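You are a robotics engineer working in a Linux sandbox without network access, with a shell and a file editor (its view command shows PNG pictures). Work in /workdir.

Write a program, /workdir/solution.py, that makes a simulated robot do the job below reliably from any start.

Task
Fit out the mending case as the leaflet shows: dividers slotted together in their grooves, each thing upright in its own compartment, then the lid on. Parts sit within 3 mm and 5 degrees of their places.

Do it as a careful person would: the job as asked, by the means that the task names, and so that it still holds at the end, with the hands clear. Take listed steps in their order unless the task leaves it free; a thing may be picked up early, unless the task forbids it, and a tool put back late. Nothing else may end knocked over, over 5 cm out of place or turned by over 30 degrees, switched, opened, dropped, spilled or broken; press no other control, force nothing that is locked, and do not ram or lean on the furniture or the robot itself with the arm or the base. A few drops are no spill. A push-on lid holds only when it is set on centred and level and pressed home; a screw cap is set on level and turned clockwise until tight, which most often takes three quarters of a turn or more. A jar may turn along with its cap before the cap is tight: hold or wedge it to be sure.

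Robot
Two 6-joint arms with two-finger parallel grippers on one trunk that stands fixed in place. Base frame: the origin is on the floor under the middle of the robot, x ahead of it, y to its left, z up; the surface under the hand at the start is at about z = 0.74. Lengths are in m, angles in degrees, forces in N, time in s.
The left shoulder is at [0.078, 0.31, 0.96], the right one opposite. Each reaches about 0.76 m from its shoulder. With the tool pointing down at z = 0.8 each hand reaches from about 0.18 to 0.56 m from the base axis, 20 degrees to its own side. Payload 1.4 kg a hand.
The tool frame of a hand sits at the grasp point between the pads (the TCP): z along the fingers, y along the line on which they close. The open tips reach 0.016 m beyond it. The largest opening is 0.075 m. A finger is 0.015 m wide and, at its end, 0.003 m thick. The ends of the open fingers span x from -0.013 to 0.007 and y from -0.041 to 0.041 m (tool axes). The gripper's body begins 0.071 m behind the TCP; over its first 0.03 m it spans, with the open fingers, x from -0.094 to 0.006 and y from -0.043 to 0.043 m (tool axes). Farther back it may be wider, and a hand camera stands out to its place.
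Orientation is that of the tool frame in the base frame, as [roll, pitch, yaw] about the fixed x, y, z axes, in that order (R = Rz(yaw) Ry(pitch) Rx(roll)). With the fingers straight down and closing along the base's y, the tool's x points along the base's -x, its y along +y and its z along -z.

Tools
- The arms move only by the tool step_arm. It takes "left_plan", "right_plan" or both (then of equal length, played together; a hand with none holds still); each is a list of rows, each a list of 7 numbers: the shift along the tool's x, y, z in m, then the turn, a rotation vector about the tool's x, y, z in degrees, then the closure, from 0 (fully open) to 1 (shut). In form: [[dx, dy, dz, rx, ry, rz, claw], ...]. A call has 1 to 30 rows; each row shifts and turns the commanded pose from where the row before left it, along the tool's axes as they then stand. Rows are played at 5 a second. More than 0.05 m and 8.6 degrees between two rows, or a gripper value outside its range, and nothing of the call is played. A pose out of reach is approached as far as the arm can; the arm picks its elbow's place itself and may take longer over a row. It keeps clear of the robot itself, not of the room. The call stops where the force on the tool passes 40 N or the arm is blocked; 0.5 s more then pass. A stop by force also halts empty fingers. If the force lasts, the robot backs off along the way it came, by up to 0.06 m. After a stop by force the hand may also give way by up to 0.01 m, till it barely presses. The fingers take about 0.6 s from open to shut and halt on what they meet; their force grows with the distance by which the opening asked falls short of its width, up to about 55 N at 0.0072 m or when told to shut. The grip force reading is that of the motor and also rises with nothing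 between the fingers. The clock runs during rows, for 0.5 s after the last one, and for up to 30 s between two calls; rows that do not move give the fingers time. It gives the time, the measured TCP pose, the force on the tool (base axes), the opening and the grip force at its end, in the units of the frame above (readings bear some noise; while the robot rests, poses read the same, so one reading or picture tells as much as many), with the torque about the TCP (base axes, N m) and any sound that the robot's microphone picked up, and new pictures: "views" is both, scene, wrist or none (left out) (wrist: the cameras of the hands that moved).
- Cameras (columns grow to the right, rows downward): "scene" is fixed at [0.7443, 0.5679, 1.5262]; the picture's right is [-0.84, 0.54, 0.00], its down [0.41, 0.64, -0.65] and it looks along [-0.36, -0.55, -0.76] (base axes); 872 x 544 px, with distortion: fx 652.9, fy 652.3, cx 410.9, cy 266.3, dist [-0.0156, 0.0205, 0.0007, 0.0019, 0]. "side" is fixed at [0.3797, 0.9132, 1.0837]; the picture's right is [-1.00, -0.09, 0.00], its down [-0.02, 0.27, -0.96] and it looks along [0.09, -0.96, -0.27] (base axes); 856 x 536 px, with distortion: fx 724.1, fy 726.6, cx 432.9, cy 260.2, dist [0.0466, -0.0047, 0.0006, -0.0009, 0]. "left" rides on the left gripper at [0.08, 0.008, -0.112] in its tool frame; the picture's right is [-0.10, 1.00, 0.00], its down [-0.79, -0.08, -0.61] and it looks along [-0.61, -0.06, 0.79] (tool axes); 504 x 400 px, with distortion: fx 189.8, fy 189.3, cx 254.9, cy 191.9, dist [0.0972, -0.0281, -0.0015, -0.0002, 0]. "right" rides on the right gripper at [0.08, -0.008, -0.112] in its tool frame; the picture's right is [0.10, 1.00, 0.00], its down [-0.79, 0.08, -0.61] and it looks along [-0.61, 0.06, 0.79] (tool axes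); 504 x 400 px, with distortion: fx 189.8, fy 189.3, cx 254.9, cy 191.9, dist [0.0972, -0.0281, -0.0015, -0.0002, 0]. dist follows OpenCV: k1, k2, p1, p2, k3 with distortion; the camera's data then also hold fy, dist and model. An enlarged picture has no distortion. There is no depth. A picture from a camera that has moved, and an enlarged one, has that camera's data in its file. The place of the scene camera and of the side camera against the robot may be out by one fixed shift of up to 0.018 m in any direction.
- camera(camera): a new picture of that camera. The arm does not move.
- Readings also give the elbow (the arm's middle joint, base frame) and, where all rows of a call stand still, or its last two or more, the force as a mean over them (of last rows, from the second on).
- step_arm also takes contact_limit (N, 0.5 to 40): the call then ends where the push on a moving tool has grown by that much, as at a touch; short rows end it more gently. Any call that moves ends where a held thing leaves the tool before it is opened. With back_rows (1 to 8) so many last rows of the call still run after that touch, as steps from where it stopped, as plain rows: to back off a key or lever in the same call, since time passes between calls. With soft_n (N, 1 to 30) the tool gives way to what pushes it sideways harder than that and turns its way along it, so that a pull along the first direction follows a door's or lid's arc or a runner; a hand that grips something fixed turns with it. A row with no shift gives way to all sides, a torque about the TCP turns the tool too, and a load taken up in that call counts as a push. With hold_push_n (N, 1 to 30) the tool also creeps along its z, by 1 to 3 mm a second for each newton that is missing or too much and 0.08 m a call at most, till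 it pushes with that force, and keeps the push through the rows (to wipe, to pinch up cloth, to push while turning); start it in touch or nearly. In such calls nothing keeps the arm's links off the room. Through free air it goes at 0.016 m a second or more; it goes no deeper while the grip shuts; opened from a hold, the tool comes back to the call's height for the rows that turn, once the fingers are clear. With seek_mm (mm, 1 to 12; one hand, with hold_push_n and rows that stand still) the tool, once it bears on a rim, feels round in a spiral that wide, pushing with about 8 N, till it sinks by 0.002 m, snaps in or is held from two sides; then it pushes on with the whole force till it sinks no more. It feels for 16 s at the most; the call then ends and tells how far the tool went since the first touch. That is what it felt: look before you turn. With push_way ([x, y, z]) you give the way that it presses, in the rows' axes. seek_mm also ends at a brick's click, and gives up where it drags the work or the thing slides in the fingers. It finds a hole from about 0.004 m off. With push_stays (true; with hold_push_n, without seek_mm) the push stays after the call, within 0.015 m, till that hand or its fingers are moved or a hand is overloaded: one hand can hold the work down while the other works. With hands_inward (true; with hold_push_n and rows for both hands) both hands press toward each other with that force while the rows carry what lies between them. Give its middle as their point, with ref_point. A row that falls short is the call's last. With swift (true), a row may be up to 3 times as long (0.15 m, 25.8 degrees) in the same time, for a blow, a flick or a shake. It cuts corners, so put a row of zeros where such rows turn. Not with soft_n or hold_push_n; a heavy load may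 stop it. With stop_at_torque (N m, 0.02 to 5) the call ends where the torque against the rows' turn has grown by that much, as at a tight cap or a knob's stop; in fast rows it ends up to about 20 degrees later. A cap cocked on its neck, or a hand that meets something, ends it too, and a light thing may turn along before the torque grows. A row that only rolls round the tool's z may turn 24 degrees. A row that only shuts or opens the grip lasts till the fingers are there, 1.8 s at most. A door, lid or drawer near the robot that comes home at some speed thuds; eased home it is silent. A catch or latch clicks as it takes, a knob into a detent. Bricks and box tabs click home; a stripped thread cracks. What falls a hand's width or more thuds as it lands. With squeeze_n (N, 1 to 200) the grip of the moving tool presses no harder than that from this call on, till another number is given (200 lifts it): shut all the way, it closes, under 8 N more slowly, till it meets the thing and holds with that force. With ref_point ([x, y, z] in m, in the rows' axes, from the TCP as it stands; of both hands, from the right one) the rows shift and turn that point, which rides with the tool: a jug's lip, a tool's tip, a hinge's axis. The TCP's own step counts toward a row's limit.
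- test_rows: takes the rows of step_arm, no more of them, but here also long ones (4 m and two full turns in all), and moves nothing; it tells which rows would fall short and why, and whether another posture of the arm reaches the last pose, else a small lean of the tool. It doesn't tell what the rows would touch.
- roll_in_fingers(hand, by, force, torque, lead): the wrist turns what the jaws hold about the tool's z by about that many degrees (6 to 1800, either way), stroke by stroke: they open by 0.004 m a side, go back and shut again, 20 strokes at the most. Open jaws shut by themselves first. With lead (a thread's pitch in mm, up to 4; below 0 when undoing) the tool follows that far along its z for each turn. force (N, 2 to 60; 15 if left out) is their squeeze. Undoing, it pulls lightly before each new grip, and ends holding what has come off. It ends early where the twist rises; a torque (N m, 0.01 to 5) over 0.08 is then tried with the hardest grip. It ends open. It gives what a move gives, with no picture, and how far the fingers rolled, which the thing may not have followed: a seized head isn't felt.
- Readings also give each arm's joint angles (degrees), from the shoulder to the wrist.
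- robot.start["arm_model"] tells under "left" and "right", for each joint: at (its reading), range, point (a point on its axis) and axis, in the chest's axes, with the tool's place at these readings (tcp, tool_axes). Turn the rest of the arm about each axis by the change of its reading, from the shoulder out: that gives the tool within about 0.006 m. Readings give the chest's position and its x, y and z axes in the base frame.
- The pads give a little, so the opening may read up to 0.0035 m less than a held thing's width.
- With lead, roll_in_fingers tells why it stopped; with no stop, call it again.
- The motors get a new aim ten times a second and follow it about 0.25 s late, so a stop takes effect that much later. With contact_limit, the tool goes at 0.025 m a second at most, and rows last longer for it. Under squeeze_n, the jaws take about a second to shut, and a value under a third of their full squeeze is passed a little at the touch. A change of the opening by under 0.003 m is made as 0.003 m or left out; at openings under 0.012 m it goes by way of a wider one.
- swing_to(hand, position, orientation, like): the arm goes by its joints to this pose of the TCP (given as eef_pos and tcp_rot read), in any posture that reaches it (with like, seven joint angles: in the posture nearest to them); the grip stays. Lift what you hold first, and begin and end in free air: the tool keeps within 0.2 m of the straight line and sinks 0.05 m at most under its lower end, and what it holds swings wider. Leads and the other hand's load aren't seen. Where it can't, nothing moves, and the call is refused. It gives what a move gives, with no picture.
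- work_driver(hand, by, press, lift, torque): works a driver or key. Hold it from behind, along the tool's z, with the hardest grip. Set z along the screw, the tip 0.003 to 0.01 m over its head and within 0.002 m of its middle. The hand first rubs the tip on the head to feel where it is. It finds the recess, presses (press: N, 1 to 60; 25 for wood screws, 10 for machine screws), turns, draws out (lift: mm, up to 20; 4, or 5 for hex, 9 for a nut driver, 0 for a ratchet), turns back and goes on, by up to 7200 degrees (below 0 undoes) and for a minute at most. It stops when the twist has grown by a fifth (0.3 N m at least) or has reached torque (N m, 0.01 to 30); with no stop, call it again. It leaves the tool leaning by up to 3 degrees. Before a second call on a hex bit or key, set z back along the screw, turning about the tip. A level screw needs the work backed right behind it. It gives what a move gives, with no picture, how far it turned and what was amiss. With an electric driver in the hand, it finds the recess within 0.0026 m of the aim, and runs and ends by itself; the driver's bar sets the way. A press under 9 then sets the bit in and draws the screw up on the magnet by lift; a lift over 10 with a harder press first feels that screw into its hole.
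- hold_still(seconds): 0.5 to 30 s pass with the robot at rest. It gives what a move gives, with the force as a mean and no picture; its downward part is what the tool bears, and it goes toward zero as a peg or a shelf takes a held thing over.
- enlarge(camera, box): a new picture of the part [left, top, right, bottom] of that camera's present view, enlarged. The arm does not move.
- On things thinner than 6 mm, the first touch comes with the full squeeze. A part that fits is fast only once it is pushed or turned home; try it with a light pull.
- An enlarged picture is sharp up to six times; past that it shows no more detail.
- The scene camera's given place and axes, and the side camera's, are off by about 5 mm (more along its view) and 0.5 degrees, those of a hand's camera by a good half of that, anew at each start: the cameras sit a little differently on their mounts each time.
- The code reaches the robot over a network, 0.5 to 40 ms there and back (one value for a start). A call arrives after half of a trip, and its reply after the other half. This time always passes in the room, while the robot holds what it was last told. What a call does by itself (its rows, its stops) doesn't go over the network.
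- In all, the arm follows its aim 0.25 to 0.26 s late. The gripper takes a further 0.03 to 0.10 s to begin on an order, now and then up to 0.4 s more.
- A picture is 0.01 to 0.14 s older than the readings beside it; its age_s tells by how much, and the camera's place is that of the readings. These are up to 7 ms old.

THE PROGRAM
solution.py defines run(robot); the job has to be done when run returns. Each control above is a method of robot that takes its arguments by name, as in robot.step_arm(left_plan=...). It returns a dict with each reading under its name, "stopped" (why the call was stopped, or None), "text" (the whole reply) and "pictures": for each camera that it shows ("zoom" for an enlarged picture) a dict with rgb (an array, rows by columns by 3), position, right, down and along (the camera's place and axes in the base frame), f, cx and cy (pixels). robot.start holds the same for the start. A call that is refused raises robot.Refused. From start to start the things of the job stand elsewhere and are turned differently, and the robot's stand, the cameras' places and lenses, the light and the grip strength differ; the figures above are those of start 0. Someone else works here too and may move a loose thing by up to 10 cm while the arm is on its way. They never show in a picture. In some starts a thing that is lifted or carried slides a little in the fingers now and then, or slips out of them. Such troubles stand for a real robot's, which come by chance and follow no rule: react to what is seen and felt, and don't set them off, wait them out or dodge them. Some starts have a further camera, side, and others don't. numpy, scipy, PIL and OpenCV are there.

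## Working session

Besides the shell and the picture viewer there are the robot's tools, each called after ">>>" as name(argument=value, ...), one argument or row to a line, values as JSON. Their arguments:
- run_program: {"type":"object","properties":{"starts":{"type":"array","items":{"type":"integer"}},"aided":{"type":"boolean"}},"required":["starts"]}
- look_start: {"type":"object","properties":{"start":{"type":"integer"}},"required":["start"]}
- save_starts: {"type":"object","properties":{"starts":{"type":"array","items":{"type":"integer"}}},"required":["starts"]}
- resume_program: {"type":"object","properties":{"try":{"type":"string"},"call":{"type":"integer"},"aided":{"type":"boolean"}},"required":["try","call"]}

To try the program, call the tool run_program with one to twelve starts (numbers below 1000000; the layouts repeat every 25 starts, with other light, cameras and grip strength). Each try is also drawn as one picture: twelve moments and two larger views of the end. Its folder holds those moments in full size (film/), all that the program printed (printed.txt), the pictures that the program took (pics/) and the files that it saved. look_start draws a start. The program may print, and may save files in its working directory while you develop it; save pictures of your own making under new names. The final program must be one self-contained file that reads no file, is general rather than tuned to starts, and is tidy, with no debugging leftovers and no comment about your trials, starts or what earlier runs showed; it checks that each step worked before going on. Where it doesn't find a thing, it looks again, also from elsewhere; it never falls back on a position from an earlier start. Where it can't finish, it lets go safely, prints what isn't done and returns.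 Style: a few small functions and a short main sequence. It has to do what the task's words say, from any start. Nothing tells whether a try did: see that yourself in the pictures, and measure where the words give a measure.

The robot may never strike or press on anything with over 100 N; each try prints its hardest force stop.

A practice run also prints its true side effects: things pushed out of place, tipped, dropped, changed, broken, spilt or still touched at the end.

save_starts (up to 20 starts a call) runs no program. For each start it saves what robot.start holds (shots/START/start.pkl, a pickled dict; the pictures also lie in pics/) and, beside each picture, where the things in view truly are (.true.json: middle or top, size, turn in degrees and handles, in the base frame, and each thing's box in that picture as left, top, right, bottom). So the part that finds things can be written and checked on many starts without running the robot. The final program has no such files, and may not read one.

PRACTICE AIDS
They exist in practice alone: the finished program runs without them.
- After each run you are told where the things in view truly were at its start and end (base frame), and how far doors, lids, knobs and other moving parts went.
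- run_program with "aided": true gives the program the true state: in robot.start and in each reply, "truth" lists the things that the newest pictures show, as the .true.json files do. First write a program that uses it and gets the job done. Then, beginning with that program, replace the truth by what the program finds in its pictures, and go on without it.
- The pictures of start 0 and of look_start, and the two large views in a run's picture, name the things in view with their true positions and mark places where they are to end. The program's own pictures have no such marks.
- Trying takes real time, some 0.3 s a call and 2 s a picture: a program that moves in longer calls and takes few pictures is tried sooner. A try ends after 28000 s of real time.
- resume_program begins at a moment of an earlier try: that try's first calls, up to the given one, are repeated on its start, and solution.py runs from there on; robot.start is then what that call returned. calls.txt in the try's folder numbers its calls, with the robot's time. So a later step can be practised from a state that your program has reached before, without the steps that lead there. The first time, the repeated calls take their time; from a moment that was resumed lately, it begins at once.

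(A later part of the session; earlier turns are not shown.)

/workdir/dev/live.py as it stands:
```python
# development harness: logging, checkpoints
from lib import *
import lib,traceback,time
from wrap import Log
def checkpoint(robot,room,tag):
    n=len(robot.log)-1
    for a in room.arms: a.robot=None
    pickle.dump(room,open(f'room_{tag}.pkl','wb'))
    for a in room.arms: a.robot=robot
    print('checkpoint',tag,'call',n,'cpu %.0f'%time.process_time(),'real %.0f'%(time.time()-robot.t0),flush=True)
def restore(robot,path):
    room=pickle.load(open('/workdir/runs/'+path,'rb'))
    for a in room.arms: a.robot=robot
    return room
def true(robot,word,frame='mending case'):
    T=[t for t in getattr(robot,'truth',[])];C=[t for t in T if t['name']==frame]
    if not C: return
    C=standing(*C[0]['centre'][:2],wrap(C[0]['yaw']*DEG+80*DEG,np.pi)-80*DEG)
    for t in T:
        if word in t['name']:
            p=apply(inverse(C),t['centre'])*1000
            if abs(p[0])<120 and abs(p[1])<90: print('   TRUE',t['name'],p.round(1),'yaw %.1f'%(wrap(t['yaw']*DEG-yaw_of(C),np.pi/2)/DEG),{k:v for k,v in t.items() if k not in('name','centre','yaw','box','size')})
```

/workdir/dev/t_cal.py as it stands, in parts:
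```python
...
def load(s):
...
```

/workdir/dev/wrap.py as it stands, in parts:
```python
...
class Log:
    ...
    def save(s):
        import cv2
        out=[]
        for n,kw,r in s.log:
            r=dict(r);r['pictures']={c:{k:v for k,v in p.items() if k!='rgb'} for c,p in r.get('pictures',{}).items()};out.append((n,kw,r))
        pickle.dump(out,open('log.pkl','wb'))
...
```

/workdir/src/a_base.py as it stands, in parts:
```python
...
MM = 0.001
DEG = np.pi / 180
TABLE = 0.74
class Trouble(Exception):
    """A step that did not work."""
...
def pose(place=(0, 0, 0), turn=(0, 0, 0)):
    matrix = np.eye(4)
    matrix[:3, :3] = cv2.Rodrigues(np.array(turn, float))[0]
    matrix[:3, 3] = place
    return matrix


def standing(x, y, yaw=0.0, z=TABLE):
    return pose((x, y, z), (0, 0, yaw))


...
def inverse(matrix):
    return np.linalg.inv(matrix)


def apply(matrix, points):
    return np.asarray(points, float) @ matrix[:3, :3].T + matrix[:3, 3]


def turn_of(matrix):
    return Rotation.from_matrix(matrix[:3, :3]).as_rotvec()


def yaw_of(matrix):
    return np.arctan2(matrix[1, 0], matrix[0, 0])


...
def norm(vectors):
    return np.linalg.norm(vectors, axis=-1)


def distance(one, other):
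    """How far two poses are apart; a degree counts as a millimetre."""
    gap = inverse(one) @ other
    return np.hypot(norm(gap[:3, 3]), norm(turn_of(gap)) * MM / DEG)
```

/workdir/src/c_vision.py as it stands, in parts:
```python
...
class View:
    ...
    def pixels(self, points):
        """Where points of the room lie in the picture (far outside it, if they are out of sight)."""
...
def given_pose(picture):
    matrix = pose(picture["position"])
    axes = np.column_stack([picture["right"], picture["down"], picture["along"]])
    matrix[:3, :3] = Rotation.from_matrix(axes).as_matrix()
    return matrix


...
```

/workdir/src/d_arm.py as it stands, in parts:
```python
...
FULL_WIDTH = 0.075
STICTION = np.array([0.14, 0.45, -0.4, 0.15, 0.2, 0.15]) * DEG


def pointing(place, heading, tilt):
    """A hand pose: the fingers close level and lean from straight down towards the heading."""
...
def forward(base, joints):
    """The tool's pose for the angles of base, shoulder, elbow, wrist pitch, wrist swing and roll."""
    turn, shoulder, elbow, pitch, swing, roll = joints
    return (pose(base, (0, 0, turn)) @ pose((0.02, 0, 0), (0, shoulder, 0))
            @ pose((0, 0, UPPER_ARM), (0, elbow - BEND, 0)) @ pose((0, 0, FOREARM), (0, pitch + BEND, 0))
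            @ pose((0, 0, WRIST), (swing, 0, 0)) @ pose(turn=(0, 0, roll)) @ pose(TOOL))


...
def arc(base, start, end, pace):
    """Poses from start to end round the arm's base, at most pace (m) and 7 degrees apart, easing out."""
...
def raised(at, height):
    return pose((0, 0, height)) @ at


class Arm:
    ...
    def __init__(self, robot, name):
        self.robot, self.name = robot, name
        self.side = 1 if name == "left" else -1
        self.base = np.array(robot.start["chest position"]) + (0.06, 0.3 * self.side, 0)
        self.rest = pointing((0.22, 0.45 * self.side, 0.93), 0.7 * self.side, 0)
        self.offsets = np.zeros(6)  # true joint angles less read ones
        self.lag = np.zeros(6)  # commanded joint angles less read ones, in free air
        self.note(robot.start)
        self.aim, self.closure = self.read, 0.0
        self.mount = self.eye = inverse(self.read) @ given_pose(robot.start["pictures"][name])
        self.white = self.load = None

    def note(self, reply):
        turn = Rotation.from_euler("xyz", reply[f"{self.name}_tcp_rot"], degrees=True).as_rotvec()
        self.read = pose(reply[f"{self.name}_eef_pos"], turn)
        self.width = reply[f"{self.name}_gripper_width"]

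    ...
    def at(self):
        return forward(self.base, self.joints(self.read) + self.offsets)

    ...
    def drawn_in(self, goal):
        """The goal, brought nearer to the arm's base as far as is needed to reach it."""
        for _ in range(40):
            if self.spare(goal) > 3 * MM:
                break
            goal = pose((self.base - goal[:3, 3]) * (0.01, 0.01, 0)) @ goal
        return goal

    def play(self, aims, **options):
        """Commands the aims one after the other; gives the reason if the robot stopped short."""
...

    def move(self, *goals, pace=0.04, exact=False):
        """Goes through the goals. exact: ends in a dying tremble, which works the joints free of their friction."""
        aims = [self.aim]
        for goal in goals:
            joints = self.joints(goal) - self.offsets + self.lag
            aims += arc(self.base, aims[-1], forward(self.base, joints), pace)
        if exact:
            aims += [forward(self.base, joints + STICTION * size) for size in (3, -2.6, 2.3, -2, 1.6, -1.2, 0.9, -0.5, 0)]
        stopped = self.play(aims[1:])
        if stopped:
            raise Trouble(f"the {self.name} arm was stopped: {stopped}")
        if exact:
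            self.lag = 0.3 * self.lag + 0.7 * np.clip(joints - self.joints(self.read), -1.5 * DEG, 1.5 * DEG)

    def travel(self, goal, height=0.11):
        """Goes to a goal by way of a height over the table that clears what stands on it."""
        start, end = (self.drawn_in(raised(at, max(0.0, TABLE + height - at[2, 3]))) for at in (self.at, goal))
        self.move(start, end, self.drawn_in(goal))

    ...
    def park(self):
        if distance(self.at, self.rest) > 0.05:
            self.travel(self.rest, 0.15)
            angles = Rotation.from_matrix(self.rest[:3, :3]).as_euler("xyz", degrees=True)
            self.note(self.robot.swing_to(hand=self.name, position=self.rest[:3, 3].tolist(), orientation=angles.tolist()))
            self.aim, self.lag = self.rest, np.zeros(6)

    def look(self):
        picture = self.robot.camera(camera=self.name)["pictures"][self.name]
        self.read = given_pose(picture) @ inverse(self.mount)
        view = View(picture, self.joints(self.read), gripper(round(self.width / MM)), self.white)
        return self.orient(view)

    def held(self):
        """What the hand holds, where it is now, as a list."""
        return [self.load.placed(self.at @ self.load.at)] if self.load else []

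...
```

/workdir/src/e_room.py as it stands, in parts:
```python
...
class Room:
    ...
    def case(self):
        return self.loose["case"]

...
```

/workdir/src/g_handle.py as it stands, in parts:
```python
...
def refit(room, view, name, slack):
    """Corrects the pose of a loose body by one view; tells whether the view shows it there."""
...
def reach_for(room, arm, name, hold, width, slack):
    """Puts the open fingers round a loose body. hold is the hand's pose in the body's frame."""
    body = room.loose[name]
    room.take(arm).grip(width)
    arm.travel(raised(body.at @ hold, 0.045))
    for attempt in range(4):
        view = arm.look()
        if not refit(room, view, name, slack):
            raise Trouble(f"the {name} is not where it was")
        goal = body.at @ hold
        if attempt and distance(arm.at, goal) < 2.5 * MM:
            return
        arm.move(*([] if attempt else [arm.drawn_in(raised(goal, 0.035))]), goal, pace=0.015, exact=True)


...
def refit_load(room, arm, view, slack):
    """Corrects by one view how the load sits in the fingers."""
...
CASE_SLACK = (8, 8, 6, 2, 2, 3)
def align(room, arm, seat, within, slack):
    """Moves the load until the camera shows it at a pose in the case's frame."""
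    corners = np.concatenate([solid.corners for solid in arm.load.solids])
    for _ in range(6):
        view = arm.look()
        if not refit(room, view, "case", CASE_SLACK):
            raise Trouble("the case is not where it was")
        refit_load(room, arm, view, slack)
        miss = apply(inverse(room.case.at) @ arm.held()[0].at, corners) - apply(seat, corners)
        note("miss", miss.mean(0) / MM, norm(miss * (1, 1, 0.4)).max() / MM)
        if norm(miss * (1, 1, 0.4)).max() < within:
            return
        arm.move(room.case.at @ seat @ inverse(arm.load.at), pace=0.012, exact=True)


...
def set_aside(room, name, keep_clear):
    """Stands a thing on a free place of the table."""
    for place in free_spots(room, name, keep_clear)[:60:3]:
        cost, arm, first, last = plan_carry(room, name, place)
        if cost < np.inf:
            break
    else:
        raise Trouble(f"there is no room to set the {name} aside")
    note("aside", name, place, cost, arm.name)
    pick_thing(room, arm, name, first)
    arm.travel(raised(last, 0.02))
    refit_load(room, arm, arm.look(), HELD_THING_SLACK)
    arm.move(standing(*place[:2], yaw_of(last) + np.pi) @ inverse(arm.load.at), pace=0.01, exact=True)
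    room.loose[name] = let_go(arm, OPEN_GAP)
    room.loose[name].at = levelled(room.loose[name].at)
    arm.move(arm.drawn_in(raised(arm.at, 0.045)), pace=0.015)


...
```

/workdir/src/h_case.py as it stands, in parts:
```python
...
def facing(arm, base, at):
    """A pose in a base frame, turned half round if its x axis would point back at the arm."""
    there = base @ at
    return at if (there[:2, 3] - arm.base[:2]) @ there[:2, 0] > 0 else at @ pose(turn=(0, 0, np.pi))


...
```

>>> resume_program(
  try="015_start5",
  call=99,
  aided=true,
)

```text
start 5: the program ran to its end; ended at 482 s after 121 calls; force stops 0; side effects: mc long0 is still touched; picture: runs/017_start5/film.png
truly, at the start (base frame, m): mending case middle [0.574, 0.069, 0.754], turned -81.0 degrees; long divider middle [0.525, -0.12, 0.757], turned 178.0 degrees; long divider middle [0.523, -0.19, 0.757], turned 178.0 degrees; short divider middle [0.527, -0.085, 0.757], turned 178.0 degrees; short divider middle [0.524, -0.155, 0.757], turned 178.0 degrees; short divider middle [0.522, -0.225, 0.757], turned 178.0 degrees; grey darning wool middle [0.4, 0.139, 0.761], turned -26.0 degrees; brown darning wool middle [0.397, 0.321, 0.761], turned 147.0 degrees; blue darning wool middle [0.381, -0.198, 0.761], turned -95.0 degrees; black darning wool middle [0.345, -0.127, 0.761], turned 42.0 degrees; red button tube middle [0.338, 0.173, 0.762], turned 1.0 degrees; white button tube middle [0.334, 0.371, 0.762], turned 14.0 degrees; green button tube middle [0.607, -0.297, 0.762], turned 166.0 degrees; purple needle case middle [0.318, -0.029, 0.763], turned 86.0 degrees; orange pin pot middle [0.382, 0.251, 0.758], turned -36.0 degrees; yellow beeswax block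 middle [0.304, 0.233, 0.757], turned -147.0 degrees
truly, at the end (base frame, m): mending case middle [0.479, 0.071, 0.754], turned -81.0 degrees; long divider middle [0.356, 0.07, 0.798], turned -81.0 degrees; long divider middle [0.523, -0.19, 0.757], turned 178.0 degrees; short divider middle [0.527, -0.085, 0.757], turned 178.0 degrees; short divider middle [0.524, -0.155, 0.757], turned 178.0 degrees; short divider middle [0.522, -0.225, 0.757], turned 178.0 degrees; grey darning wool middle [0.306, 0.101, 0.761], turned -40.0 degrees; brown darning wool middle [0.397, 0.321, 0.761], turned 147.0 degrees; blue darning wool middle [0.381, -0.198, 0.761], turned -95.0 degrees; black darning wool middle [0.345, -0.127, 0.761], turned 42.0 degrees; red button tube middle [0.338, 0.173, 0.762], turned 1.0 degrees; white button tube middle [0.334, 0.371, 0.762], turned 14.0 degrees; green button tube middle [0.607, -0.297, 0.762], turned 166.0 degrees; purple needle case middle [0.318, -0.029, 0.763], turned 86.0 degrees; orange pin pot middle [0.382, 0.251, 0.758], turned -36.0 degrees; yellow beeswax block middle [0.304, 0.233, 0.757], turned -147.0 degrees
rms [1.52 0.86 2.82 0.14 1.05 0.52 1.48 0.12 1.15 0.43 2.14 0.09 1.01 0.48 2.37 0.1  0.67 0.52 1.91 0.07]
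  z [ 1.    0.05 -0.06  1.74  1.28]
rms [1.15 0.58 2.85 0.15 1.35 0.71 1.34 0.19 0.63 0.6  1.09 0.15 0.64 0.83 2.78 0.06 0.54 0.43 1.24 0.04]
  z [ 1.32 -0.12 -0.45  2.45  0.69]
rms [0.67 0.44 3.09 0.13 0.76 0.46 1.05 0.17 0.84 0.48 0.7  0.13 0.6  0.9  2.84 0.08 0.38 0.95 0.58 0.11]
  z [ 1.98 -0.28 -0.43  2.67  0.19]
[ 1.  -0.3  2.2  0.4  0.   0.8  0.8  0.5  3.3 -0.3  0.1  2.3  0.2  1.3  3.9 -0.3 -0.5  2.8  0.9  1.9  3.8  0.2  0.8  2.3]
```

```bash
cd /workdir; dev/py - <<'EOF'
p='src/d_arm.py';s=open(p).read()
a=s.index("    def move(self");b=s.index("    def travel(self")
s=s[:a]+'''    def aim_for(self, goal):
        return shifted(forward(self.base, self.joints(goal) - self.offsets), self.lag)

    def move(self, *goals, pace=0.04, tremble=False):
        """Goes through the goals. A dying tremble at the end works the joints free of their friction."""
        aims = [self.aim]
        for goal in goals:
            aims += arc(self.base, aims[-1], self.aim_for(goal), pace)
        if tremble:
            joints = self.joints(aims[-1])
            aims += [forward(self.base, joints + STICTION * size) for size in np.repeat(TREMBLE, 2)]
        stopped = self.play(aims[1:])
        if stopped:
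            raise Trouble(f"the {self.name} arm was stopped: {stopped}")

    def settle(self, goal, within=1 * MM):
        """Goes to a goal near by, and corrects what the readings say that it misses it by."""
        for _ in range(4):
            self.move(goal, pace=0.012, tremble=True)
            miss = gap_to(goal, self.at)
            self.lag = np.clip(self.lag + miss * np.repeat([0.6, 0.4], 3), -MOST_LAG, MOST_LAG)
            if norm(miss[:3] * (1, 1, 0.5)) < within:
                break

'''+s[b:]
s=s.replace("        self.move(start, end, self.drawn_in(goal))","        self.lag = np.zeros(6)\n        self.move(start, end, self.drawn_in(goal))")
s=s.replace("self.aim, self.lag = self.rest, np.zeros(6)","self.aim = self.rest")
s=s.replace("# commanded joint angles less read ones, in free air","# how far the hand stays behind its aim: shift and turn")
s=s.replace("0.2, 0.15]) * DEG\n","0.2, 0.15]) * DEG\nTREMBLE = (2.5, -2.2, 1.9, -1.6, 1.3, -1, 0.7, -0.4, 0)\nMOST_LAG = np.repeat([6 * MM, 1 * DEG], 3)\n")
s=s.replace('''        self.read = given_pose(picture) @ inverse(self.mount)
''','')
s=s.replace("self.mount = self.eye =","self.eye =")
open(p,'w').write(s)
p='src/a_base.py';s=open(p).read()
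s=s.replace('''def distance(one, other):
    """How far two poses are apart; a degree counts as a millimetre."""
    gap = inverse(one) @ other
    return np.hypot(norm(gap[:3, 3]), norm(turn_of(gap)) * MM / DEG)
''','''def gap_to(goal, at):
    """The shift and the turn on the spot, in the room's axes, that take a pose to a goal."""
    return np.append((goal - at)[:3, 3], turn_of(goal @ inverse(at)))


def shifted(at, gap):
    return pose(at[:3, 3] + gap[:3], gap[3:]) @ pose(-at[:3, 3]) @ at


def distance(one, other):
    """How far two poses are apart; a degree counts as a millimetre."""
    return norm(gap_to(one, other) * np.repeat([1, MM / DEG], 3))
''')
open(p,'w').write(s)
p='src/g_handle.py';s=open(p).read()
s=s.replace('''        arm.move(*([] if attempt else [arm.drawn_in(raised(goal, 0.035))]), goal, pace=0.015, exact=True)
''','''        if not attempt:
            arm.move(arm.drawn_in(raised(goal, 0.04)), raised(goal, 0.004), pace=0.015)
        arm.settle(goal, 1.5 * MM)
''')
s=s.replace("arm.move(room.case.at @ seat @ inverse(arm.load.at), pace=0.012, exact=True)","arm.settle(room.case.at @ seat @ inverse(arm.load.at), within)")
s=s.replace("arm.move(standing(*place[:2], yaw_of(last) + np.pi) @ inverse(arm.load.at), pace=0.01, exact=True)","arm.move(standing(*place[:2], yaw_of(last) + np.pi, TABLE - 2 * MM) @ inverse(arm.load.at), pace=0.005)")
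s=s.replace("norm(miss * (1, 1, 0.4))","norm(miss * (1, 1, 0.3))")
open(p,'w').write(s)
EOF
cat >> dev/live.py <<'EOF'
def reanchor(robot,a):
    a.lag=np.zeros(6);a.note(robot.swing_to(hand=a.name,position=a.aim[:3,3].tolist(),orientation=Rotation.from_matrix(a.aim[:3,:3]).as_euler('xyz',degrees=True).tolist()))
EOF
cat > solution.py <<'EOF'
import sys
sys.path.insert(0,'/workdir/dev')
from live import *
import lib
def state(robot,room,arm,seat,tag):
    v=arm.look();refit(room,v,'case',CASE_SLACK);refit_load(room,arm,v,HELD_DIVIDER_SLACK)
    E=apply(inverse(seat)@inverse(room.case.at)@arm.held()[0].at,[(-.0965,0,0),(.0965,0,0)])/MM-[(-96.5,0,0),(96.5,0,0)]
    print(tag,'near',E[0].round(1),'far',E[1].round(1),'below aim %.1f'%((arm.at-arm.aim_for(arm.at)+arm.at-arm.at)[2,3]*0+(arm.read-arm.aim)[2,3]/MM),[r for n,k,r in robot.log if 'right_ft_force' in r][-1]['right_ft_force'],(room.case.at[:2,3]/MM).round(1));return E
def run(robot):
    robot=Log(robot);lib.note=lambda *a:None
    try:
        room=restore(robot,'015_start5/room_held.pkl');arm=room.right;reanchor(robot,arm)
        seat=facing(arm,room.case.at,DIVIDERS['first long divider'][2])
        for off in [(0,0),(0,0),(0,0),(0,1.5),(0,-1.5),(1.5,0),(-1.5,0)]:
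            s=seat@pose((off[0]*MM,off[1]*MM,0));print('--',off)
            align(room,arm,raised(s,0.026),1*MM,HELD_DIVIDER_SLACK);state(robot,room,arm,seat,'over')
            arm.move(room.case.at@raised(s,0.013)@inverse(arm.load.at),pace=0.0015);state(robot,room,arm,seat,'down')
            arm.move(raised(arm.at,0.035),pace=0.005)
    except Trouble as e: print('TROUBLE',e)
    finally: robot.save()
EOF
```

```text
(no output)
```

>>> resume_program(
  try="015_start5",
  call=99,
  aided=true,
)

```text
start 5: the program ran to its end; ended at 451 s after 97 calls; force stops 0; side effects: mc long0 is still touched; picture: runs/018_start5/film.png
truly, at the start (base frame, m): mending case middle [0.574, 0.069, 0.754], turned -81.0 degrees; long divider middle [0.525, -0.12, 0.757], turned 178.0 degrees; long divider middle [0.523, -0.19, 0.757], turned 178.0 degrees; short divider middle [0.527, -0.085, 0.757], turned 178.0 degrees; short divider middle [0.524, -0.155, 0.757], turned 178.0 degrees; short divider middle [0.522, -0.225, 0.757], turned 178.0 degrees; grey darning wool middle [0.4, 0.139, 0.761], turned -26.0 degrees; brown darning wool middle [0.397, 0.321, 0.761], turned 147.0 degrees; blue darning wool middle [0.381, -0.198, 0.761], turned -95.0 degrees; black darning wool middle [0.345, -0.127, 0.761], turned 42.0 degrees; red button tube middle [0.338, 0.173, 0.762], turned 1.0 degrees; white button tube middle [0.334, 0.371, 0.762], turned 14.0 degrees; green button tube middle [0.607, -0.297, 0.762], turned 166.0 degrees; purple needle case middle [0.318, -0.029, 0.763], turned 86.0 degrees; orange pin pot middle [0.382, 0.251, 0.758], turned -36.0 degrees; yellow beeswax block middle [0.304, 0.233, 0.757], turned -147.0 degrees
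truly, at the end (base frame, m): mending case middle [0.479, 0.071, 0.754], turned -81.0 degrees; long divider middle [0.505, 0.074, 0.813], turned -81.0 degrees; long divider middle [0.523, -0.19, 0.757], turned 178.0 degrees; short divider middle [0.527, -0.085, 0.757], turned 178.0 degrees; short divider middle [0.524, -0.155, 0.757], turned 178.0 degrees; short divider middle [0.522, -0.225, 0.757], turned 178.0 degrees; grey darning wool middle [0.306, 0.101, 0.761], turned -40.0 degrees; brown darning wool middle [0.397, 0.321, 0.761], turned 147.0 degrees; blue darning wool middle [0.381, -0.198, 0.761], turned -95.0 degrees; black darning wool middle [0.345, -0.127, 0.761], turned 42.0 degrees; red button tube middle [0.338, 0.173, 0.762], turned 1.0 degrees; white button tube middle [0.334, 0.371, 0.762], turned 14.0 degrees; green button tube middle [0.607, -0.297, 0.762], turned 166.0 degrees; purple needle case middle [0.318, -0.029, 0.763], turned 86.0 degrees; orange pin pot middle [0.382, 0.251, 0.758], turned -36.0 degrees; yellow beeswax block middle [0.304, 0.233, 0.757], turned -147.0 degrees
-- (0, 0)
over near [-0.2  0.4 24.9] far [-0.2  0.4 25.6] below aim -1.7 [-1.0, 0.1, -1.4] [472.4  71.8]
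down near [ 0.6 -0.1 20.2] far [ 0.6 -0.2 21.7] below aim 6.2 [-1.2, 0.2, 1.4] [472.3  71.8]
-- (0, 0)
over near [ 0.6  0.2 27.1] far [ 0.6  0.5 26.8] below aim -0.6 [-1.8, -1.1, -0.4] [472.3  71.7]
down near [ 2.4 -2.6 21.4] far [ 2.4 -2.1 22.8] below aim 8.1 [5.2, 3.0, 2.5] [472.   72.2]
-- (0, 0)
over near [-0.4  0.  27. ] far [-0.4 -0.  26.4] below aim 0.9 [-2.4, -2.5, 0.0] [472.5  71.3]
down near [-0.2 -0.5 21.1] far [-0.2 -0.8 22.2] below aim 8.9 [3.1, 0.7, 2.7] [472.   72.2]
-- (0, 1.5)
over near [ 0.1  1.3 25.8] far [ 0.1  1.2 24.9] below aim -2.9 [2.0, 0.5, 0.1] [472.6  71.7]
down near [ 0.6  0.4 20.1] far [ 0.6  0.3 20. ] below aim 4.0 [0.8, 0.8, 0.4] [472.7  71.4]
-- (0, -1.5)
over near [-0.3 -1.3 24. ] far [-0.3 -0.9 26.2] below aim -1.4 [1.0, 1.0, -0.6] [472.2  72.2]
down near [-1.1 -2.6 20.8] far [-1.1 -2.9 21.6] below aim 6.6 [0.5, 0.3, 1.3] [471.6  72.9]
-- (1.5, 0)
over near [ 1.4  0.8 25.3] far [ 1.4  0.1 25.7] below aim -0.5 [-2.3, -2.5, -1.1] [472.3  71.9]
down near [ 2.5 -2.5 20.9] far [ 2.5 -2.6 21.8] below aim 7.2 [-0.6, -0.3, 2.4] [472.6  71.4]
-- (-1.5, 0)
over near [-1.  -0.2 28.3] far [-1.  -0.4 27.3] below aim -1.5 [1.2, 1.3, 0.3] [472.3  71.7]
down near [-0.8 -1.9 21.1] far [-0.8 -2.2 21.5] below aim 5.8 [0.1, 0.8, 1.8] [472.4  71.6]
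```

```bash
cd /workdir; dev/py - <<'EOF'
s=open('solution.py').read()
a=s.index("        for off in");b=s.index("    except Trouble")
s=s[:a]+'''        for off in [(0,0),(0,2),(2,-2)]:
            s=seat@pose((off[0]*MM,off[1]*MM,0));print('--',off)
            align(room,arm,raised(s,0.025),1*MM,HELD_DIVIDER_SLACK);state(robot,room,arm,seat,'over')
            way=(arm.at[:3,:3].T@[0,0,-1]).round(3).tolist()
            r=robot.step_arm(right_plan=[[0,0,0,0,0,0,1.0]]*10,hold_push_n=8,seek_mm=4,push_way=way);arm.note(r);print(r['stopped'],[l for l in r['text'].split('\\n') if not l.startswith(('left','right','chest'))])
            state(robot,room,arm,seat,'seek');true(robot,'divider')
            v=arm.look();u=v.pixels(apply(room.case.at@seat,[(-.094,0,.022)]))[0];robot.enlarge(camera='right',box=[int(u[0]-50),int(u[1]-40),int(u[0]+50),int(u[1]+40)])
            arm.aim=arm.read;arm.play(arc(arm.base,arm.aim,raised(arm.aim,0.05),.005));arm.aim=arm.read;reanchor(robot,arm)
'''+s[b:]
open('solution.py','w').write(s)
EOF
```

```text
(no output)
```

>>> resume_program(
  try="015_start5",
  call=99,
  aided=true,
)

```text
start 5: the program ran to its end; ended at 447 s after 74 calls; force stops 0; side effects: mc long0 is still touched; picture: runs/019_start5/film.png
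truly, at the start (base frame, m): mending case middle [0.574, 0.069, 0.754], turned -81.0 degrees; long divider middle [0.525, -0.12, 0.757], turned 178.0 degrees; long divider middle [0.523, -0.19, 0.757], turned 178.0 degrees; short divider middle [0.527, -0.085, 0.757], turned 178.0 degrees; short divider middle [0.524, -0.155, 0.757], turned 178.0 degrees; short divider middle [0.522, -0.225, 0.757], turned 178.0 degrees; grey darning wool middle [0.4, 0.139, 0.761], turned -26.0 degrees; brown darning wool middle [0.397, 0.321, 0.761], turned 147.0 degrees; blue darning wool middle [0.381, -0.198, 0.761], turned -95.0 degrees; black darning wool middle [0.345, -0.127, 0.761], turned 42.0 degrees; red button tube middle [0.338, 0.173, 0.762], turned 1.0 degrees; white button tube middle [0.334, 0.371, 0.762], turned 14.0 degrees; green button tube middle [0.607, -0.297, 0.762], turned 166.0 degrees; purple needle case middle [0.318, -0.029, 0.763], turned 86.0 degrees; orange pin pot middle [0.382, 0.251, 0.758], turned -36.0 degrees; yellow beeswax block middle [0.304, 0.233, 0.757], turned -147.0 degrees
truly, at the end (base frame, m): mending case middle [0.479, 0.065, 0.754], turned -82.0 degrees; long divider middle [0.501, 0.071, 0.772], turned -80.0 degrees; long divider middle [0.523, -0.19, 0.757], turned 178.0 degrees; short divider middle [0.527, -0.085, 0.757], turned 178.0 degrees; short divider middle [0.524, -0.155, 0.757], turned 178.0 degrees; short divider middle [0.522, -0.225, 0.757], turned 178.0 degrees; grey darning wool middle [0.306, 0.101, 0.761], turned -40.0 degrees; brown darning wool middle [0.397, 0.321, 0.761], turned 147.0 degrees; blue darning wool middle [0.381, -0.198, 0.761], turned -95.0 degrees; black darning wool middle [0.345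, -0.127, 0.761], turned 42.0 degrees; red button tube middle [0.338, 0.173, 0.762], turned 1.0 degrees; white button tube middle [0.334, 0.371, 0.762], turned 14.0 degrees; green button tube middle [0.607, -0.297, 0.762], turned 166.0 degrees; purple needle case middle [0.318, -0.029, 0.763], turned 86.0 degrees; orange pin pot middle [0.382, 0.251, 0.758], turned -36.0 degrees; yellow beeswax block middle [0.304, 0.233, 0.757], turned -147.0 degrees
-- (0, 0)
over near [-0.7 -0.  24.1] far [-0.7 -0.5 24.9] below aim -0.6 [-1.2, -0.6, -0.6] [472.1  71.9]
stopped in row 10 (right hand): it sank and bears again, or is held from two sides; the commanded pose is now the measured one ['t: 251.8', 'the right tool went since the first touch: [0.0005, 0.0035, -0.0121]', 'stopped in row 10 (right hand): it sank and bears again, or is held from two sides; the commanded pose is now the measured one']
seek near [ 6.2 -6.6  2.8] far [ 5.1 -4.4 24.1] below aim -13.8 [2.6, 1.2, -0.5] [471.7  73. ]
   TRUE long divider [-3.8 26.9 31. ] yaw 1.0 {'tilt': 8, 'foot_top_z': [0.748, 0.794]}
-- (0, 2)
over near [ 0.7  2.  26. ] far [ 0.7  1.8 26.4] below aim 1.9 [-2.2, -0.5, -0.4] [472.5  71.6]
None ['t: 344.4', 'the right tool went since the first touch: [0.0002, 0.0004, -0.0009]']
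seek near [ 3.3 -1.4 -6.6] far [2.6 1.4 9.9] below aim -28.6 [-0.3, -0.6, 10.2] [473.3  71.1]
   TRUE long divider [-0.7 21.4 17. ] yaw 0.0 {'tilt': 2, 'foot_top_z': [0.746, 0.768]}
-- (2, -2)
over near [ 4.2 -4.9 26.6] far [ 4.2 -4.1 27. ] below aim -2.3 [-1.5, -0.4, -0.3] [472.8  67.8]
None ['t: 442.4', 'the right tool went since the first touch: [0.0, -0.0005, -0.001]']
seek near [ 14.7 -19.4  -0.9] far [12.5 -7.6 26.2] below aim -24.0 [-2.1, -0.5, 10.0] [472.6  65.9]
   TRUE long divider [-9.8 34.  29. ] yaw 3.0 {'tilt': 12, 'foot_top_z': [0.746, 0.792]}
```

```bash
cd /workdir; dev/py - <<'EOF'
s=open('solution.py').read()
a=s.index("        for off in");b=s.index("    except Trouble")
s=s[:a]+'''        for trial in range(6):
            print('--');align(room,arm,raised(seat,0.025),1*MM,HELD_DIVIDER_SLACK)
            for k in range(5):
                arm.move(room.case.at@raised(seat,0.017)@inverse(arm.load.at),pace=0.004,tremble=True);E=state(robot,room,arm,seat,'down')
                if E[:,2].max()<19.5: break
                arm.lag+=gap_to(room.case.at@seat@inverse(arm.load.at),arm.at)*(.6,.6,0,0,0,.6)
            if E[:,2].max()<19.5:
                arm.move(room.case.at@raised(seat,-0.003)@inverse(arm.load.at),pace=0.003,tremble=True);state(robot,room,arm,seat,'home');true(robot,'divider')
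            arm.lag*=0;arm.move(room.case.at@raised(seat,0.035)@inverse(arm.load.at),pace=0.005)
'''+s[b:]
open('solution.py','w').write(s)
EOF
```

```text
(no output)
```

>>> resume_program(
  try="015_start5",
  call=99,
  aided=true,
)

```text
start 5: the program ran to its end; ended at 521 s after 105 calls; force stops 0; side effects: mc long0 is still touched; picture: runs/020_start5/film.png
truly, at the start (base frame, m): mending case middle [0.574, 0.069, 0.754], turned -81.0 degrees; long divider middle [0.525, -0.12, 0.757], turned 178.0 degrees; long divider middle [0.523, -0.19, 0.757], turned 178.0 degrees; short divider middle [0.527, -0.085, 0.757], turned 178.0 degrees; short divider middle [0.524, -0.155, 0.757], turned 178.0 degrees; short divider middle [0.522, -0.225, 0.757], turned 178.0 degrees; grey darning wool middle [0.4, 0.139, 0.761], turned -26.0 degrees; brown darning wool middle [0.397, 0.321, 0.761], turned 147.0 degrees; blue darning wool middle [0.381, -0.198, 0.761], turned -95.0 degrees; black darning wool middle [0.345, -0.127, 0.761], turned 42.0 degrees; red button tube middle [0.338, 0.173, 0.762], turned 1.0 degrees; white button tube middle [0.334, 0.371, 0.762], turned 14.0 degrees; green button tube middle [0.607, -0.297, 0.762], turned 166.0 degrees; purple needle case middle [0.318, -0.029, 0.763], turned 86.0 degrees; orange pin pot middle [0.382, 0.251, 0.758], turned -36.0 degrees; yellow beeswax block middle [0.304, 0.233, 0.757], turned -147.0 degrees
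truly, at the end (base frame, m): mending case middle [0.476, 0.068, 0.754], turned -81.0 degrees; long divider middle [0.497, 0.07, 0.787], turned -81.0 degrees; long divider middle [0.523, -0.19, 0.757], turned 178.0 degrees; short divider middle [0.527, -0.085, 0.757], turned 178.0 degrees; short divider middle [0.524, -0.155, 0.757], turned 178.0 degrees; short divider middle [0.522, -0.225, 0.757], turned 178.0 degrees; grey darning wool middle [0.306, 0.101, 0.761], turned -40.0 degrees; brown darning wool middle [0.397, 0.321, 0.761], turned 147.0 degrees; blue darning wool middle [0.381, -0.198, 0.761], turned -95.0 degrees; black darning wool middle [0.345, -0.127, 0.761], turned 42.0 degrees; red button tube middle [0.338, 0.173, 0.762], turned 1.0 degrees; white button tube middle [0.334, 0.371, 0.762], turned 14.0 degrees; green button tube middle [0.607, -0.297, 0.762], turned 166.0 degrees; purple needle case middle [0.318, -0.029, 0.763], turned 86.0 degrees; orange pin pot middle [0.382, 0.251, 0.758], turned -36.0 degrees; yellow beeswax block middle [0.304, 0.233, 0.757], turned -147.0 degrees
--
down near [ 1.4  0.4 16.8] far [ 1.4  0.3 18.2] below aim 1.4 [-0.5, -0.6, -0.5] [471.5  71.4]
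home near [ 1.4 -0.1 -0.9] far [ 1.3 -0.2  0.8] below aim 3.9 [2.0, 0.8, 0.2] [472.   71.2]
   TRUE long divider [-0.1 22.4 17. ] yaw 0.0 {'tilt': 0, 'foot_top_z': [0.746, 0.768]}
--
down near [-0.7 -1.6 21. ] far [-0.7 -2.4 22. ] below aim 5.2 [1.5, 0.1, 0.9] [470.9  71.7]
down near [-0.5 -1.4 20.9] far [-0.5 -1.5 21.8] below aim 5.8 [2.1, 0.3, 1.7] [470.5  72. ]
down near [ 1.1  0.7 16.2] far [ 1.1  1.  15.7] below aim 0.0 [1.7, 0.4, -0.6] [470.8  71.8]
home near [ 1.8 -0.  -1.5] far [1.8 0.7 0.7] below aim 3.6 [1.3, 1.8, 0.8] [470.5  72.1]
   TRUE long divider [-0.1 22.4 17. ] yaw 0.0 {'tilt': 1, 'foot_top_z': [0.746, 0.768]}
--
down near [ 1.2  0.2 18.3] far [ 1.1  0.3 19.6] below aim -0.4 [1.6, 1.3, -0.2] [470.6  70.5]
down near [ 1.3 -0.8 20.9] far [ 1.3  0.2 21.1] below aim 1.9 [-1.7, -0.8, 0.4] [471.3  69.9]
down near [ 0.3 -0.5 21.3] far [ 0.3 -0.7 21.8] below aim 2.3 [-0.1, -0.5, -0.2] [470.9  70.1]
down near [ 0.9  0.3 19.2] far [ 0.9  0.4 19.8] below aim 0.3 [1.5, 0.8, 0.0] [471.6  69.7]
down near [ 1.2  0.  17.6] far [ 1.1  0.4 20. ] below aim -0.6 [-0.8, -0.7, 0.9] [471.5  69.6]
--
down near [ 1.   0.6 14.2] far [ 1.   1.2 14.4] below aim -1.9 [-0.1, 0.9, 0.6] [471.2  69.5]
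home near [ 0.9  0.2 -1.9] far [ 0.9  0.4 -0.1] below aim 3.4 [8.7, 3.8, 0.7] [471.   70.3]
   TRUE long divider [ 0.5 22.2 17. ] yaw 0.0 {'tilt': 0, 'foot_top_z': [0.746, 0.768]}
--
down near [ 1.4 -0.1 19.2] far [ 1.4  0.5 20.2] below aim 1.7 [-2.3, -1.2, -0.7] [470.1  69.8]
down near [ 1.3  0.8 14.5] far [ 1.3  1.  15.6] below aim -2.6 [2.7, 1.0, 0.6] [470.8  69.2]
home near [ 1.2  0.4 -1.1] far [1.2 0.5 0.7] below aim 1.5 [-0.6, -0.8, 0.5] [470.7  69. ]
   TRUE long divider [-0.5 22.4 18. ] yaw 0.0 {'tilt': 0, 'foot_top_z': [0.747, 0.769]}
--
down near [ 0.3 -2.1 20.2] far [ 0.3 -1.6 21.2] below aim 3.4 [1.7, 1.1, 1.9] [470.4  68.4]
down near [-0.8 -0.1 20.2] far [-0.8 -0.4 20.4] below aim 3.0 [0.5, -0.1, 1.9] [469.8  68.8]
down near [ 1.3 -1.1 20.3] far [ 1.3 -0.5 21.4] below aim 3.3 [-6.7, -4.0, 0.0] [469.3  69.5]
down near [ 1.3  0.8 15.5] far [ 1.3  1.3 15.6] below aim -1.0 [-0.7, -1.1, -0.6] [470.3  68.5]
home near [ 1.2  0.1 -2. ] far [ 1.2  0.6 -1. ] below aim 1.6 [2.1, 0.8, 1.8] [470.   68.7]
   TRUE long divider [ 0.5 22.2 17. ] yaw 0.0 {'tilt': 0, 'foot_top_z': [0.746, 0.768]}
```

```bash
cd /workdir; ls; wc -l src/*.py dev/*.py solution.py; cat src/a_base.py src/b_shapes.py
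```

```text
dev
pics
runs
shots
solution.py
src
start0
view
    72 src/a_base.py
   127 src/b_shapes.py
   342 src/c_vision.py
   175 src/d_arm.py
   153 src/e_room.py
    58 src/f_plan.py
   143 src/g_handle.py
   142 src/h_case.py
    26 dev/col1.py
    55 dev/col2.py
    28 dev/col3.py
    43 dev/col4.py
    26 dev/col5.py
    28 dev/common.py
    24 dev/err1.py
    21 dev/err2.py
    43 dev/err3.py
    20 dev/err4.py
    25 dev/err5.py
    41 dev/exp0.py
    25 dev/fitcase.py
     4 dev/fitcase2.py
    60 dev/geo.py
    30 dev/kin.py
    17 dev/lagan.py
    35 dev/lib.py
    24 dev/live.py
     7 dev/mkviews.py
    16 dev/mont.py
    20 dev/rect.py
    21 dev/rep.py
     5 dev/show.py
    17 dev/sol_div.py
    24 dev/t_cal.py
     9 dev/t_find.py
    22 dev/t_plan.py
    11 dev/t_survey.py
    12 dev/top.py
    45 dev/wrap.py
    24 solution.py
  2020 total
"""Fits out the mending case: dividers, twelve things, the thimble and the lid."""
import functools
import itertools

import cv2
import numpy as np
from scipy.optimize import least_squares
from scipy.spatial import ConvexHull, cKDTree
from scipy.spatial.transform import Rotation

MM = 0.001
DEG = np.pi / 180
TABLE = 0.74


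class Trouble(Exception):
    """A step that did not work."""


# ---------------------------------------------------------------- poses (4 x 4 matrices)

def pose(place=(0, 0, 0), turn=(0, 0, 0)):
    matrix = np.eye(4)
    matrix[:3, :3] = cv2.Rodrigues(np.array(turn, float))[0]
    matrix[:3, 3] = place
    return matrix


def standing(x, y, yaw=0.0, z=TABLE):
    return pose((x, y, z), (0, 0, yaw))


def levelled(matrix):
    return standing(*matrix[:2, 3], yaw_of(matrix))


def inverse(matrix):
    return np.linalg.inv(matrix)


def apply(matrix, points):
    return np.asarray(points, float) @ matrix[:3, :3].T + matrix[:3, 3]


def turn_of(matrix):
    return Rotation.from_matrix(matrix[:3, :3]).as_rotvec()


def yaw_of(matrix):
    return np.arctan2(matrix[1, 0], matrix[0, 0])


def wrap(angle, period=2 * np.pi):
    return (angle + period / 2) % period - period / 2


def norm(vectors):
    return np.linalg.norm(vectors, axis=-1)


def gap_to(goal, at):
    """The shift and the turn on the spot, in the room's axes, that take a pose to a goal."""
    return np.append((goal - at)[:3, 3], turn_of(goal @ inverse(at)))


def shifted(at, gap):
    return pose(at[:3, 3] + gap[:3], gap[3:]) @ pose(-at[:3, 3]) @ at


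def distance(one, other):
    """How far two poses are apart; a degree counts as a millimetre."""
    return norm(gap_to(one, other) * np.repeat([1, MM / DEG], 3))


# ---------------------------------------------------------------- shapes (given in mm)

class Solid:
    """A convex piece of one paint."""

    def __init__(self, corners, paint):
        self.paint = paint
        self.corners = np.array(corners, float) * MM
        hull = ConvexHull(self.corners)
        self.planes = np.unique(hull.equations.round(6), axis=0)
        self.middle = self.corners.mean(0)
        self.radius = norm(self.corners - self.middle).max()
        self.top = self.corners[:, 2].max()
        edges = [(np.delete(hull.simplices[i], k), hull.equations[[i, j]])
                 for i, near in enumerate(hull.neighbors) for k, j in enumerate(near)
                 if j > i and hull.equations[i, :3] @ hull.equations[j, :3] < 0.9999]
        self.edges = np.array([self.corners[ends] for ends, _ in edges])
        self.sides = np.array([sides for _, sides in edges])

    def moved(self, at):
        return Solid(apply(at, self.corners) / MM, self.paint)

    def entry(self, eye, rays):
        """How far each ray runs till it enters the piece (inf where it misses)."""
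        far = np.full(len(rays), np.inf)
        near = norm(np.cross(rays, self.middle - eye)) < self.radius
        slope = rays[near] @ self.planes[:, :3].T
        cut = -(self.planes[:, :3] @ eye + self.planes[:, 3]) / np.where(slope == 0, 1e-12, slope)
        enter = np.where(slope < 0, cut, 0).max(1)
        leave = np.where(slope >= 0, cut, np.inf).min(1)
        far[near] = np.where(enter < leave, enter, np.inf)
        return far

    def rim(self, eye, spacing):
        """Points along the outline as seen from the eye, and the outline's direction there."""
        facing = self.sides @ np.append(eye, 1) > 0
        start, end = self.edges[facing[:, 0] != facing[:, 1]].transpose(1, 0, 2)
        run = np.append(0, np.cumsum(norm(end - start)))
        at = np.arange(spacing / 2, run[-1], spacing)
        edge = np.searchsorted(run, at) - 1
        way = (end - start)[edge] / np.diff(run)[edge, None]
        return start[edge] + way * (at - run[edge])[:, None], way


def block(xs, ys, zs, paint):
    return Solid(list(itertools.product(xs, ys, zs)), paint)


def turned(profile, paint):
    """A piece of revolution from (radius, height) pairs."""
    angles = np.arange(28) * 2 * np.pi / 28
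    return Solid([(r * np.cos(a), r * np.sin(a), z) for r, z in profile for a in angles], paint)


def frame(half_x, half_y, profile, paint):
    """Four mitred bars round a rectangle, from (outward offset, height) pairs."""
    bars = []
    for sign in (1, -1):
        for ends in ([(sign, 1), (sign, -1)], [(1, sign), (-1, sign)]):
            bars.append(Solid([(i * (half_x + d), j * (half_y + d), z)
                               for i, j in ends for d, z in profile], paint))
    return bars


class Body:
    """A rigid thing: its pieces and its pose."""

    def __init__(self, name, solids, at=None):
        self.name, self.solids, self.at = name, solids, at

    def placed(self, at):
        return Body(self.name, self.solids, at)


def tube(radius, height, paint):
    """A tube whose cap stands a little proud."""
    return [turned([(radius - 0.5, 0), (radius, height - 11), (radius, height - 1), (radius - 1, height)], paint)]


def ball_of_wool(paint):
    return [turned([(12.4, 0), (13.6, 2), (14.5, 11), (14.5, 31), (13.6, 39), (11, 42)], paint),
            turned([(5, 42), (5, 42.1)], "core")]


def divider(half, notches=()):
    """A divider with its origin in the middle of its lower edge, cut where it is notched from above."""
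    cuts = [-half, *(x + side for x in notches for side in (-2.4, 2.4)), half]
    tall = [block(ends, (-2, 2), (0, 22), "ply") for ends in zip(cuts[::2], cuts[1::2])]
    return tall + [block((x - 2.4, x + 2.4), (-2, 2), (0, 11), "ply") for x in notches]


@functools.lru_cache(None)
def gripper(width):
    """The hand in the tool's frame at an opening in mm: the fingers from their tips back, then the rest."""
    cuts = [(16, -5, 2.56, 0), (-11, -28.9, 7.4, 0.8), (-48, -67.4, 22.9, 4.6), (-53, -94, 24, 5), (-66, -94, 24, 5)]
    fingers = [Solid([(x, side * (width / 2 + y), z) for z, back, thick, inner in pair
                      for x, y in ((6.5, inner / 4), (6.5, thick), (back, inner + 2), (back, inner))], "hand")
               for pair in zip(cuts, cuts[1:]) for side in (1, -1)]
    return fingers + [block((-94, 8), (-46, 46), (-98, -62), "hand"), block((-76, -14), (-30, 30), (-200, -98), "hand")]


FLOOR, RIM, LEDGE = 6 * MM, 28 * MM, 11.4 * MM
CASE = (frame(94, 64, [(0, 0), (0, 28), (6.6, 28), (8, 26.4), (8, 0)], "case")
        + frame(94, 64, [(8, 0), (8, 11.4), (13.7, 11.4), (13.7, 0)], "case")
        + [block((-94, 94), (-64, 64), (0, 6), "felt")])
LID = [block((-107.7, 107.7), (-77.7, 77.7), (0, 48.6), "case"), block((-30, 30), (-7, 7), (48.6, 70.6), "case")]
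RACK = [block((-40, 40), (-81, 81), (0, 11), "rack")]
LONG, SHORT = divider(96.5, (-48, 0, 48)), divider(66.5)

# The things in the leaflet's order: back row, middle row, front row, each from left to right.
THINGS = {
    "grey wool": ball_of_wool("grey"),
    "brown wool": ball_of_wool("brown"),
    "blue wool": ball_of_wool("blue"),
    "black wool": ball_of_wool("black"),
    "red button tube": tube(13.5, 42.3, "red"),
    "white button tube": tube(13.5, 42.3, "white"),
    "green button tube": tube(13.5, 42.3, "green"),
    "needle case": tube(13.5, 46, "purple"),
    "pin pot": tube(15, 37, "orange"),
    "wax": [turned([(15, 0), (15, 31.5), (11, 35)], "yellow")],
    "chalk": tube(14, 40, "pink"),
    "stand": [turned([(15, 0), (15, 23), (14, 24)], "wood"), turned([(5.75, 24), (5.75, 36), (3.6, 39)], "wood")],
    "thimble": [turned([(9.8, 0), (8.8, 9.7)], "gold"), turned([(8.8, 9.7), (8, 17.5), (6, 21)], "gold")],
}
```

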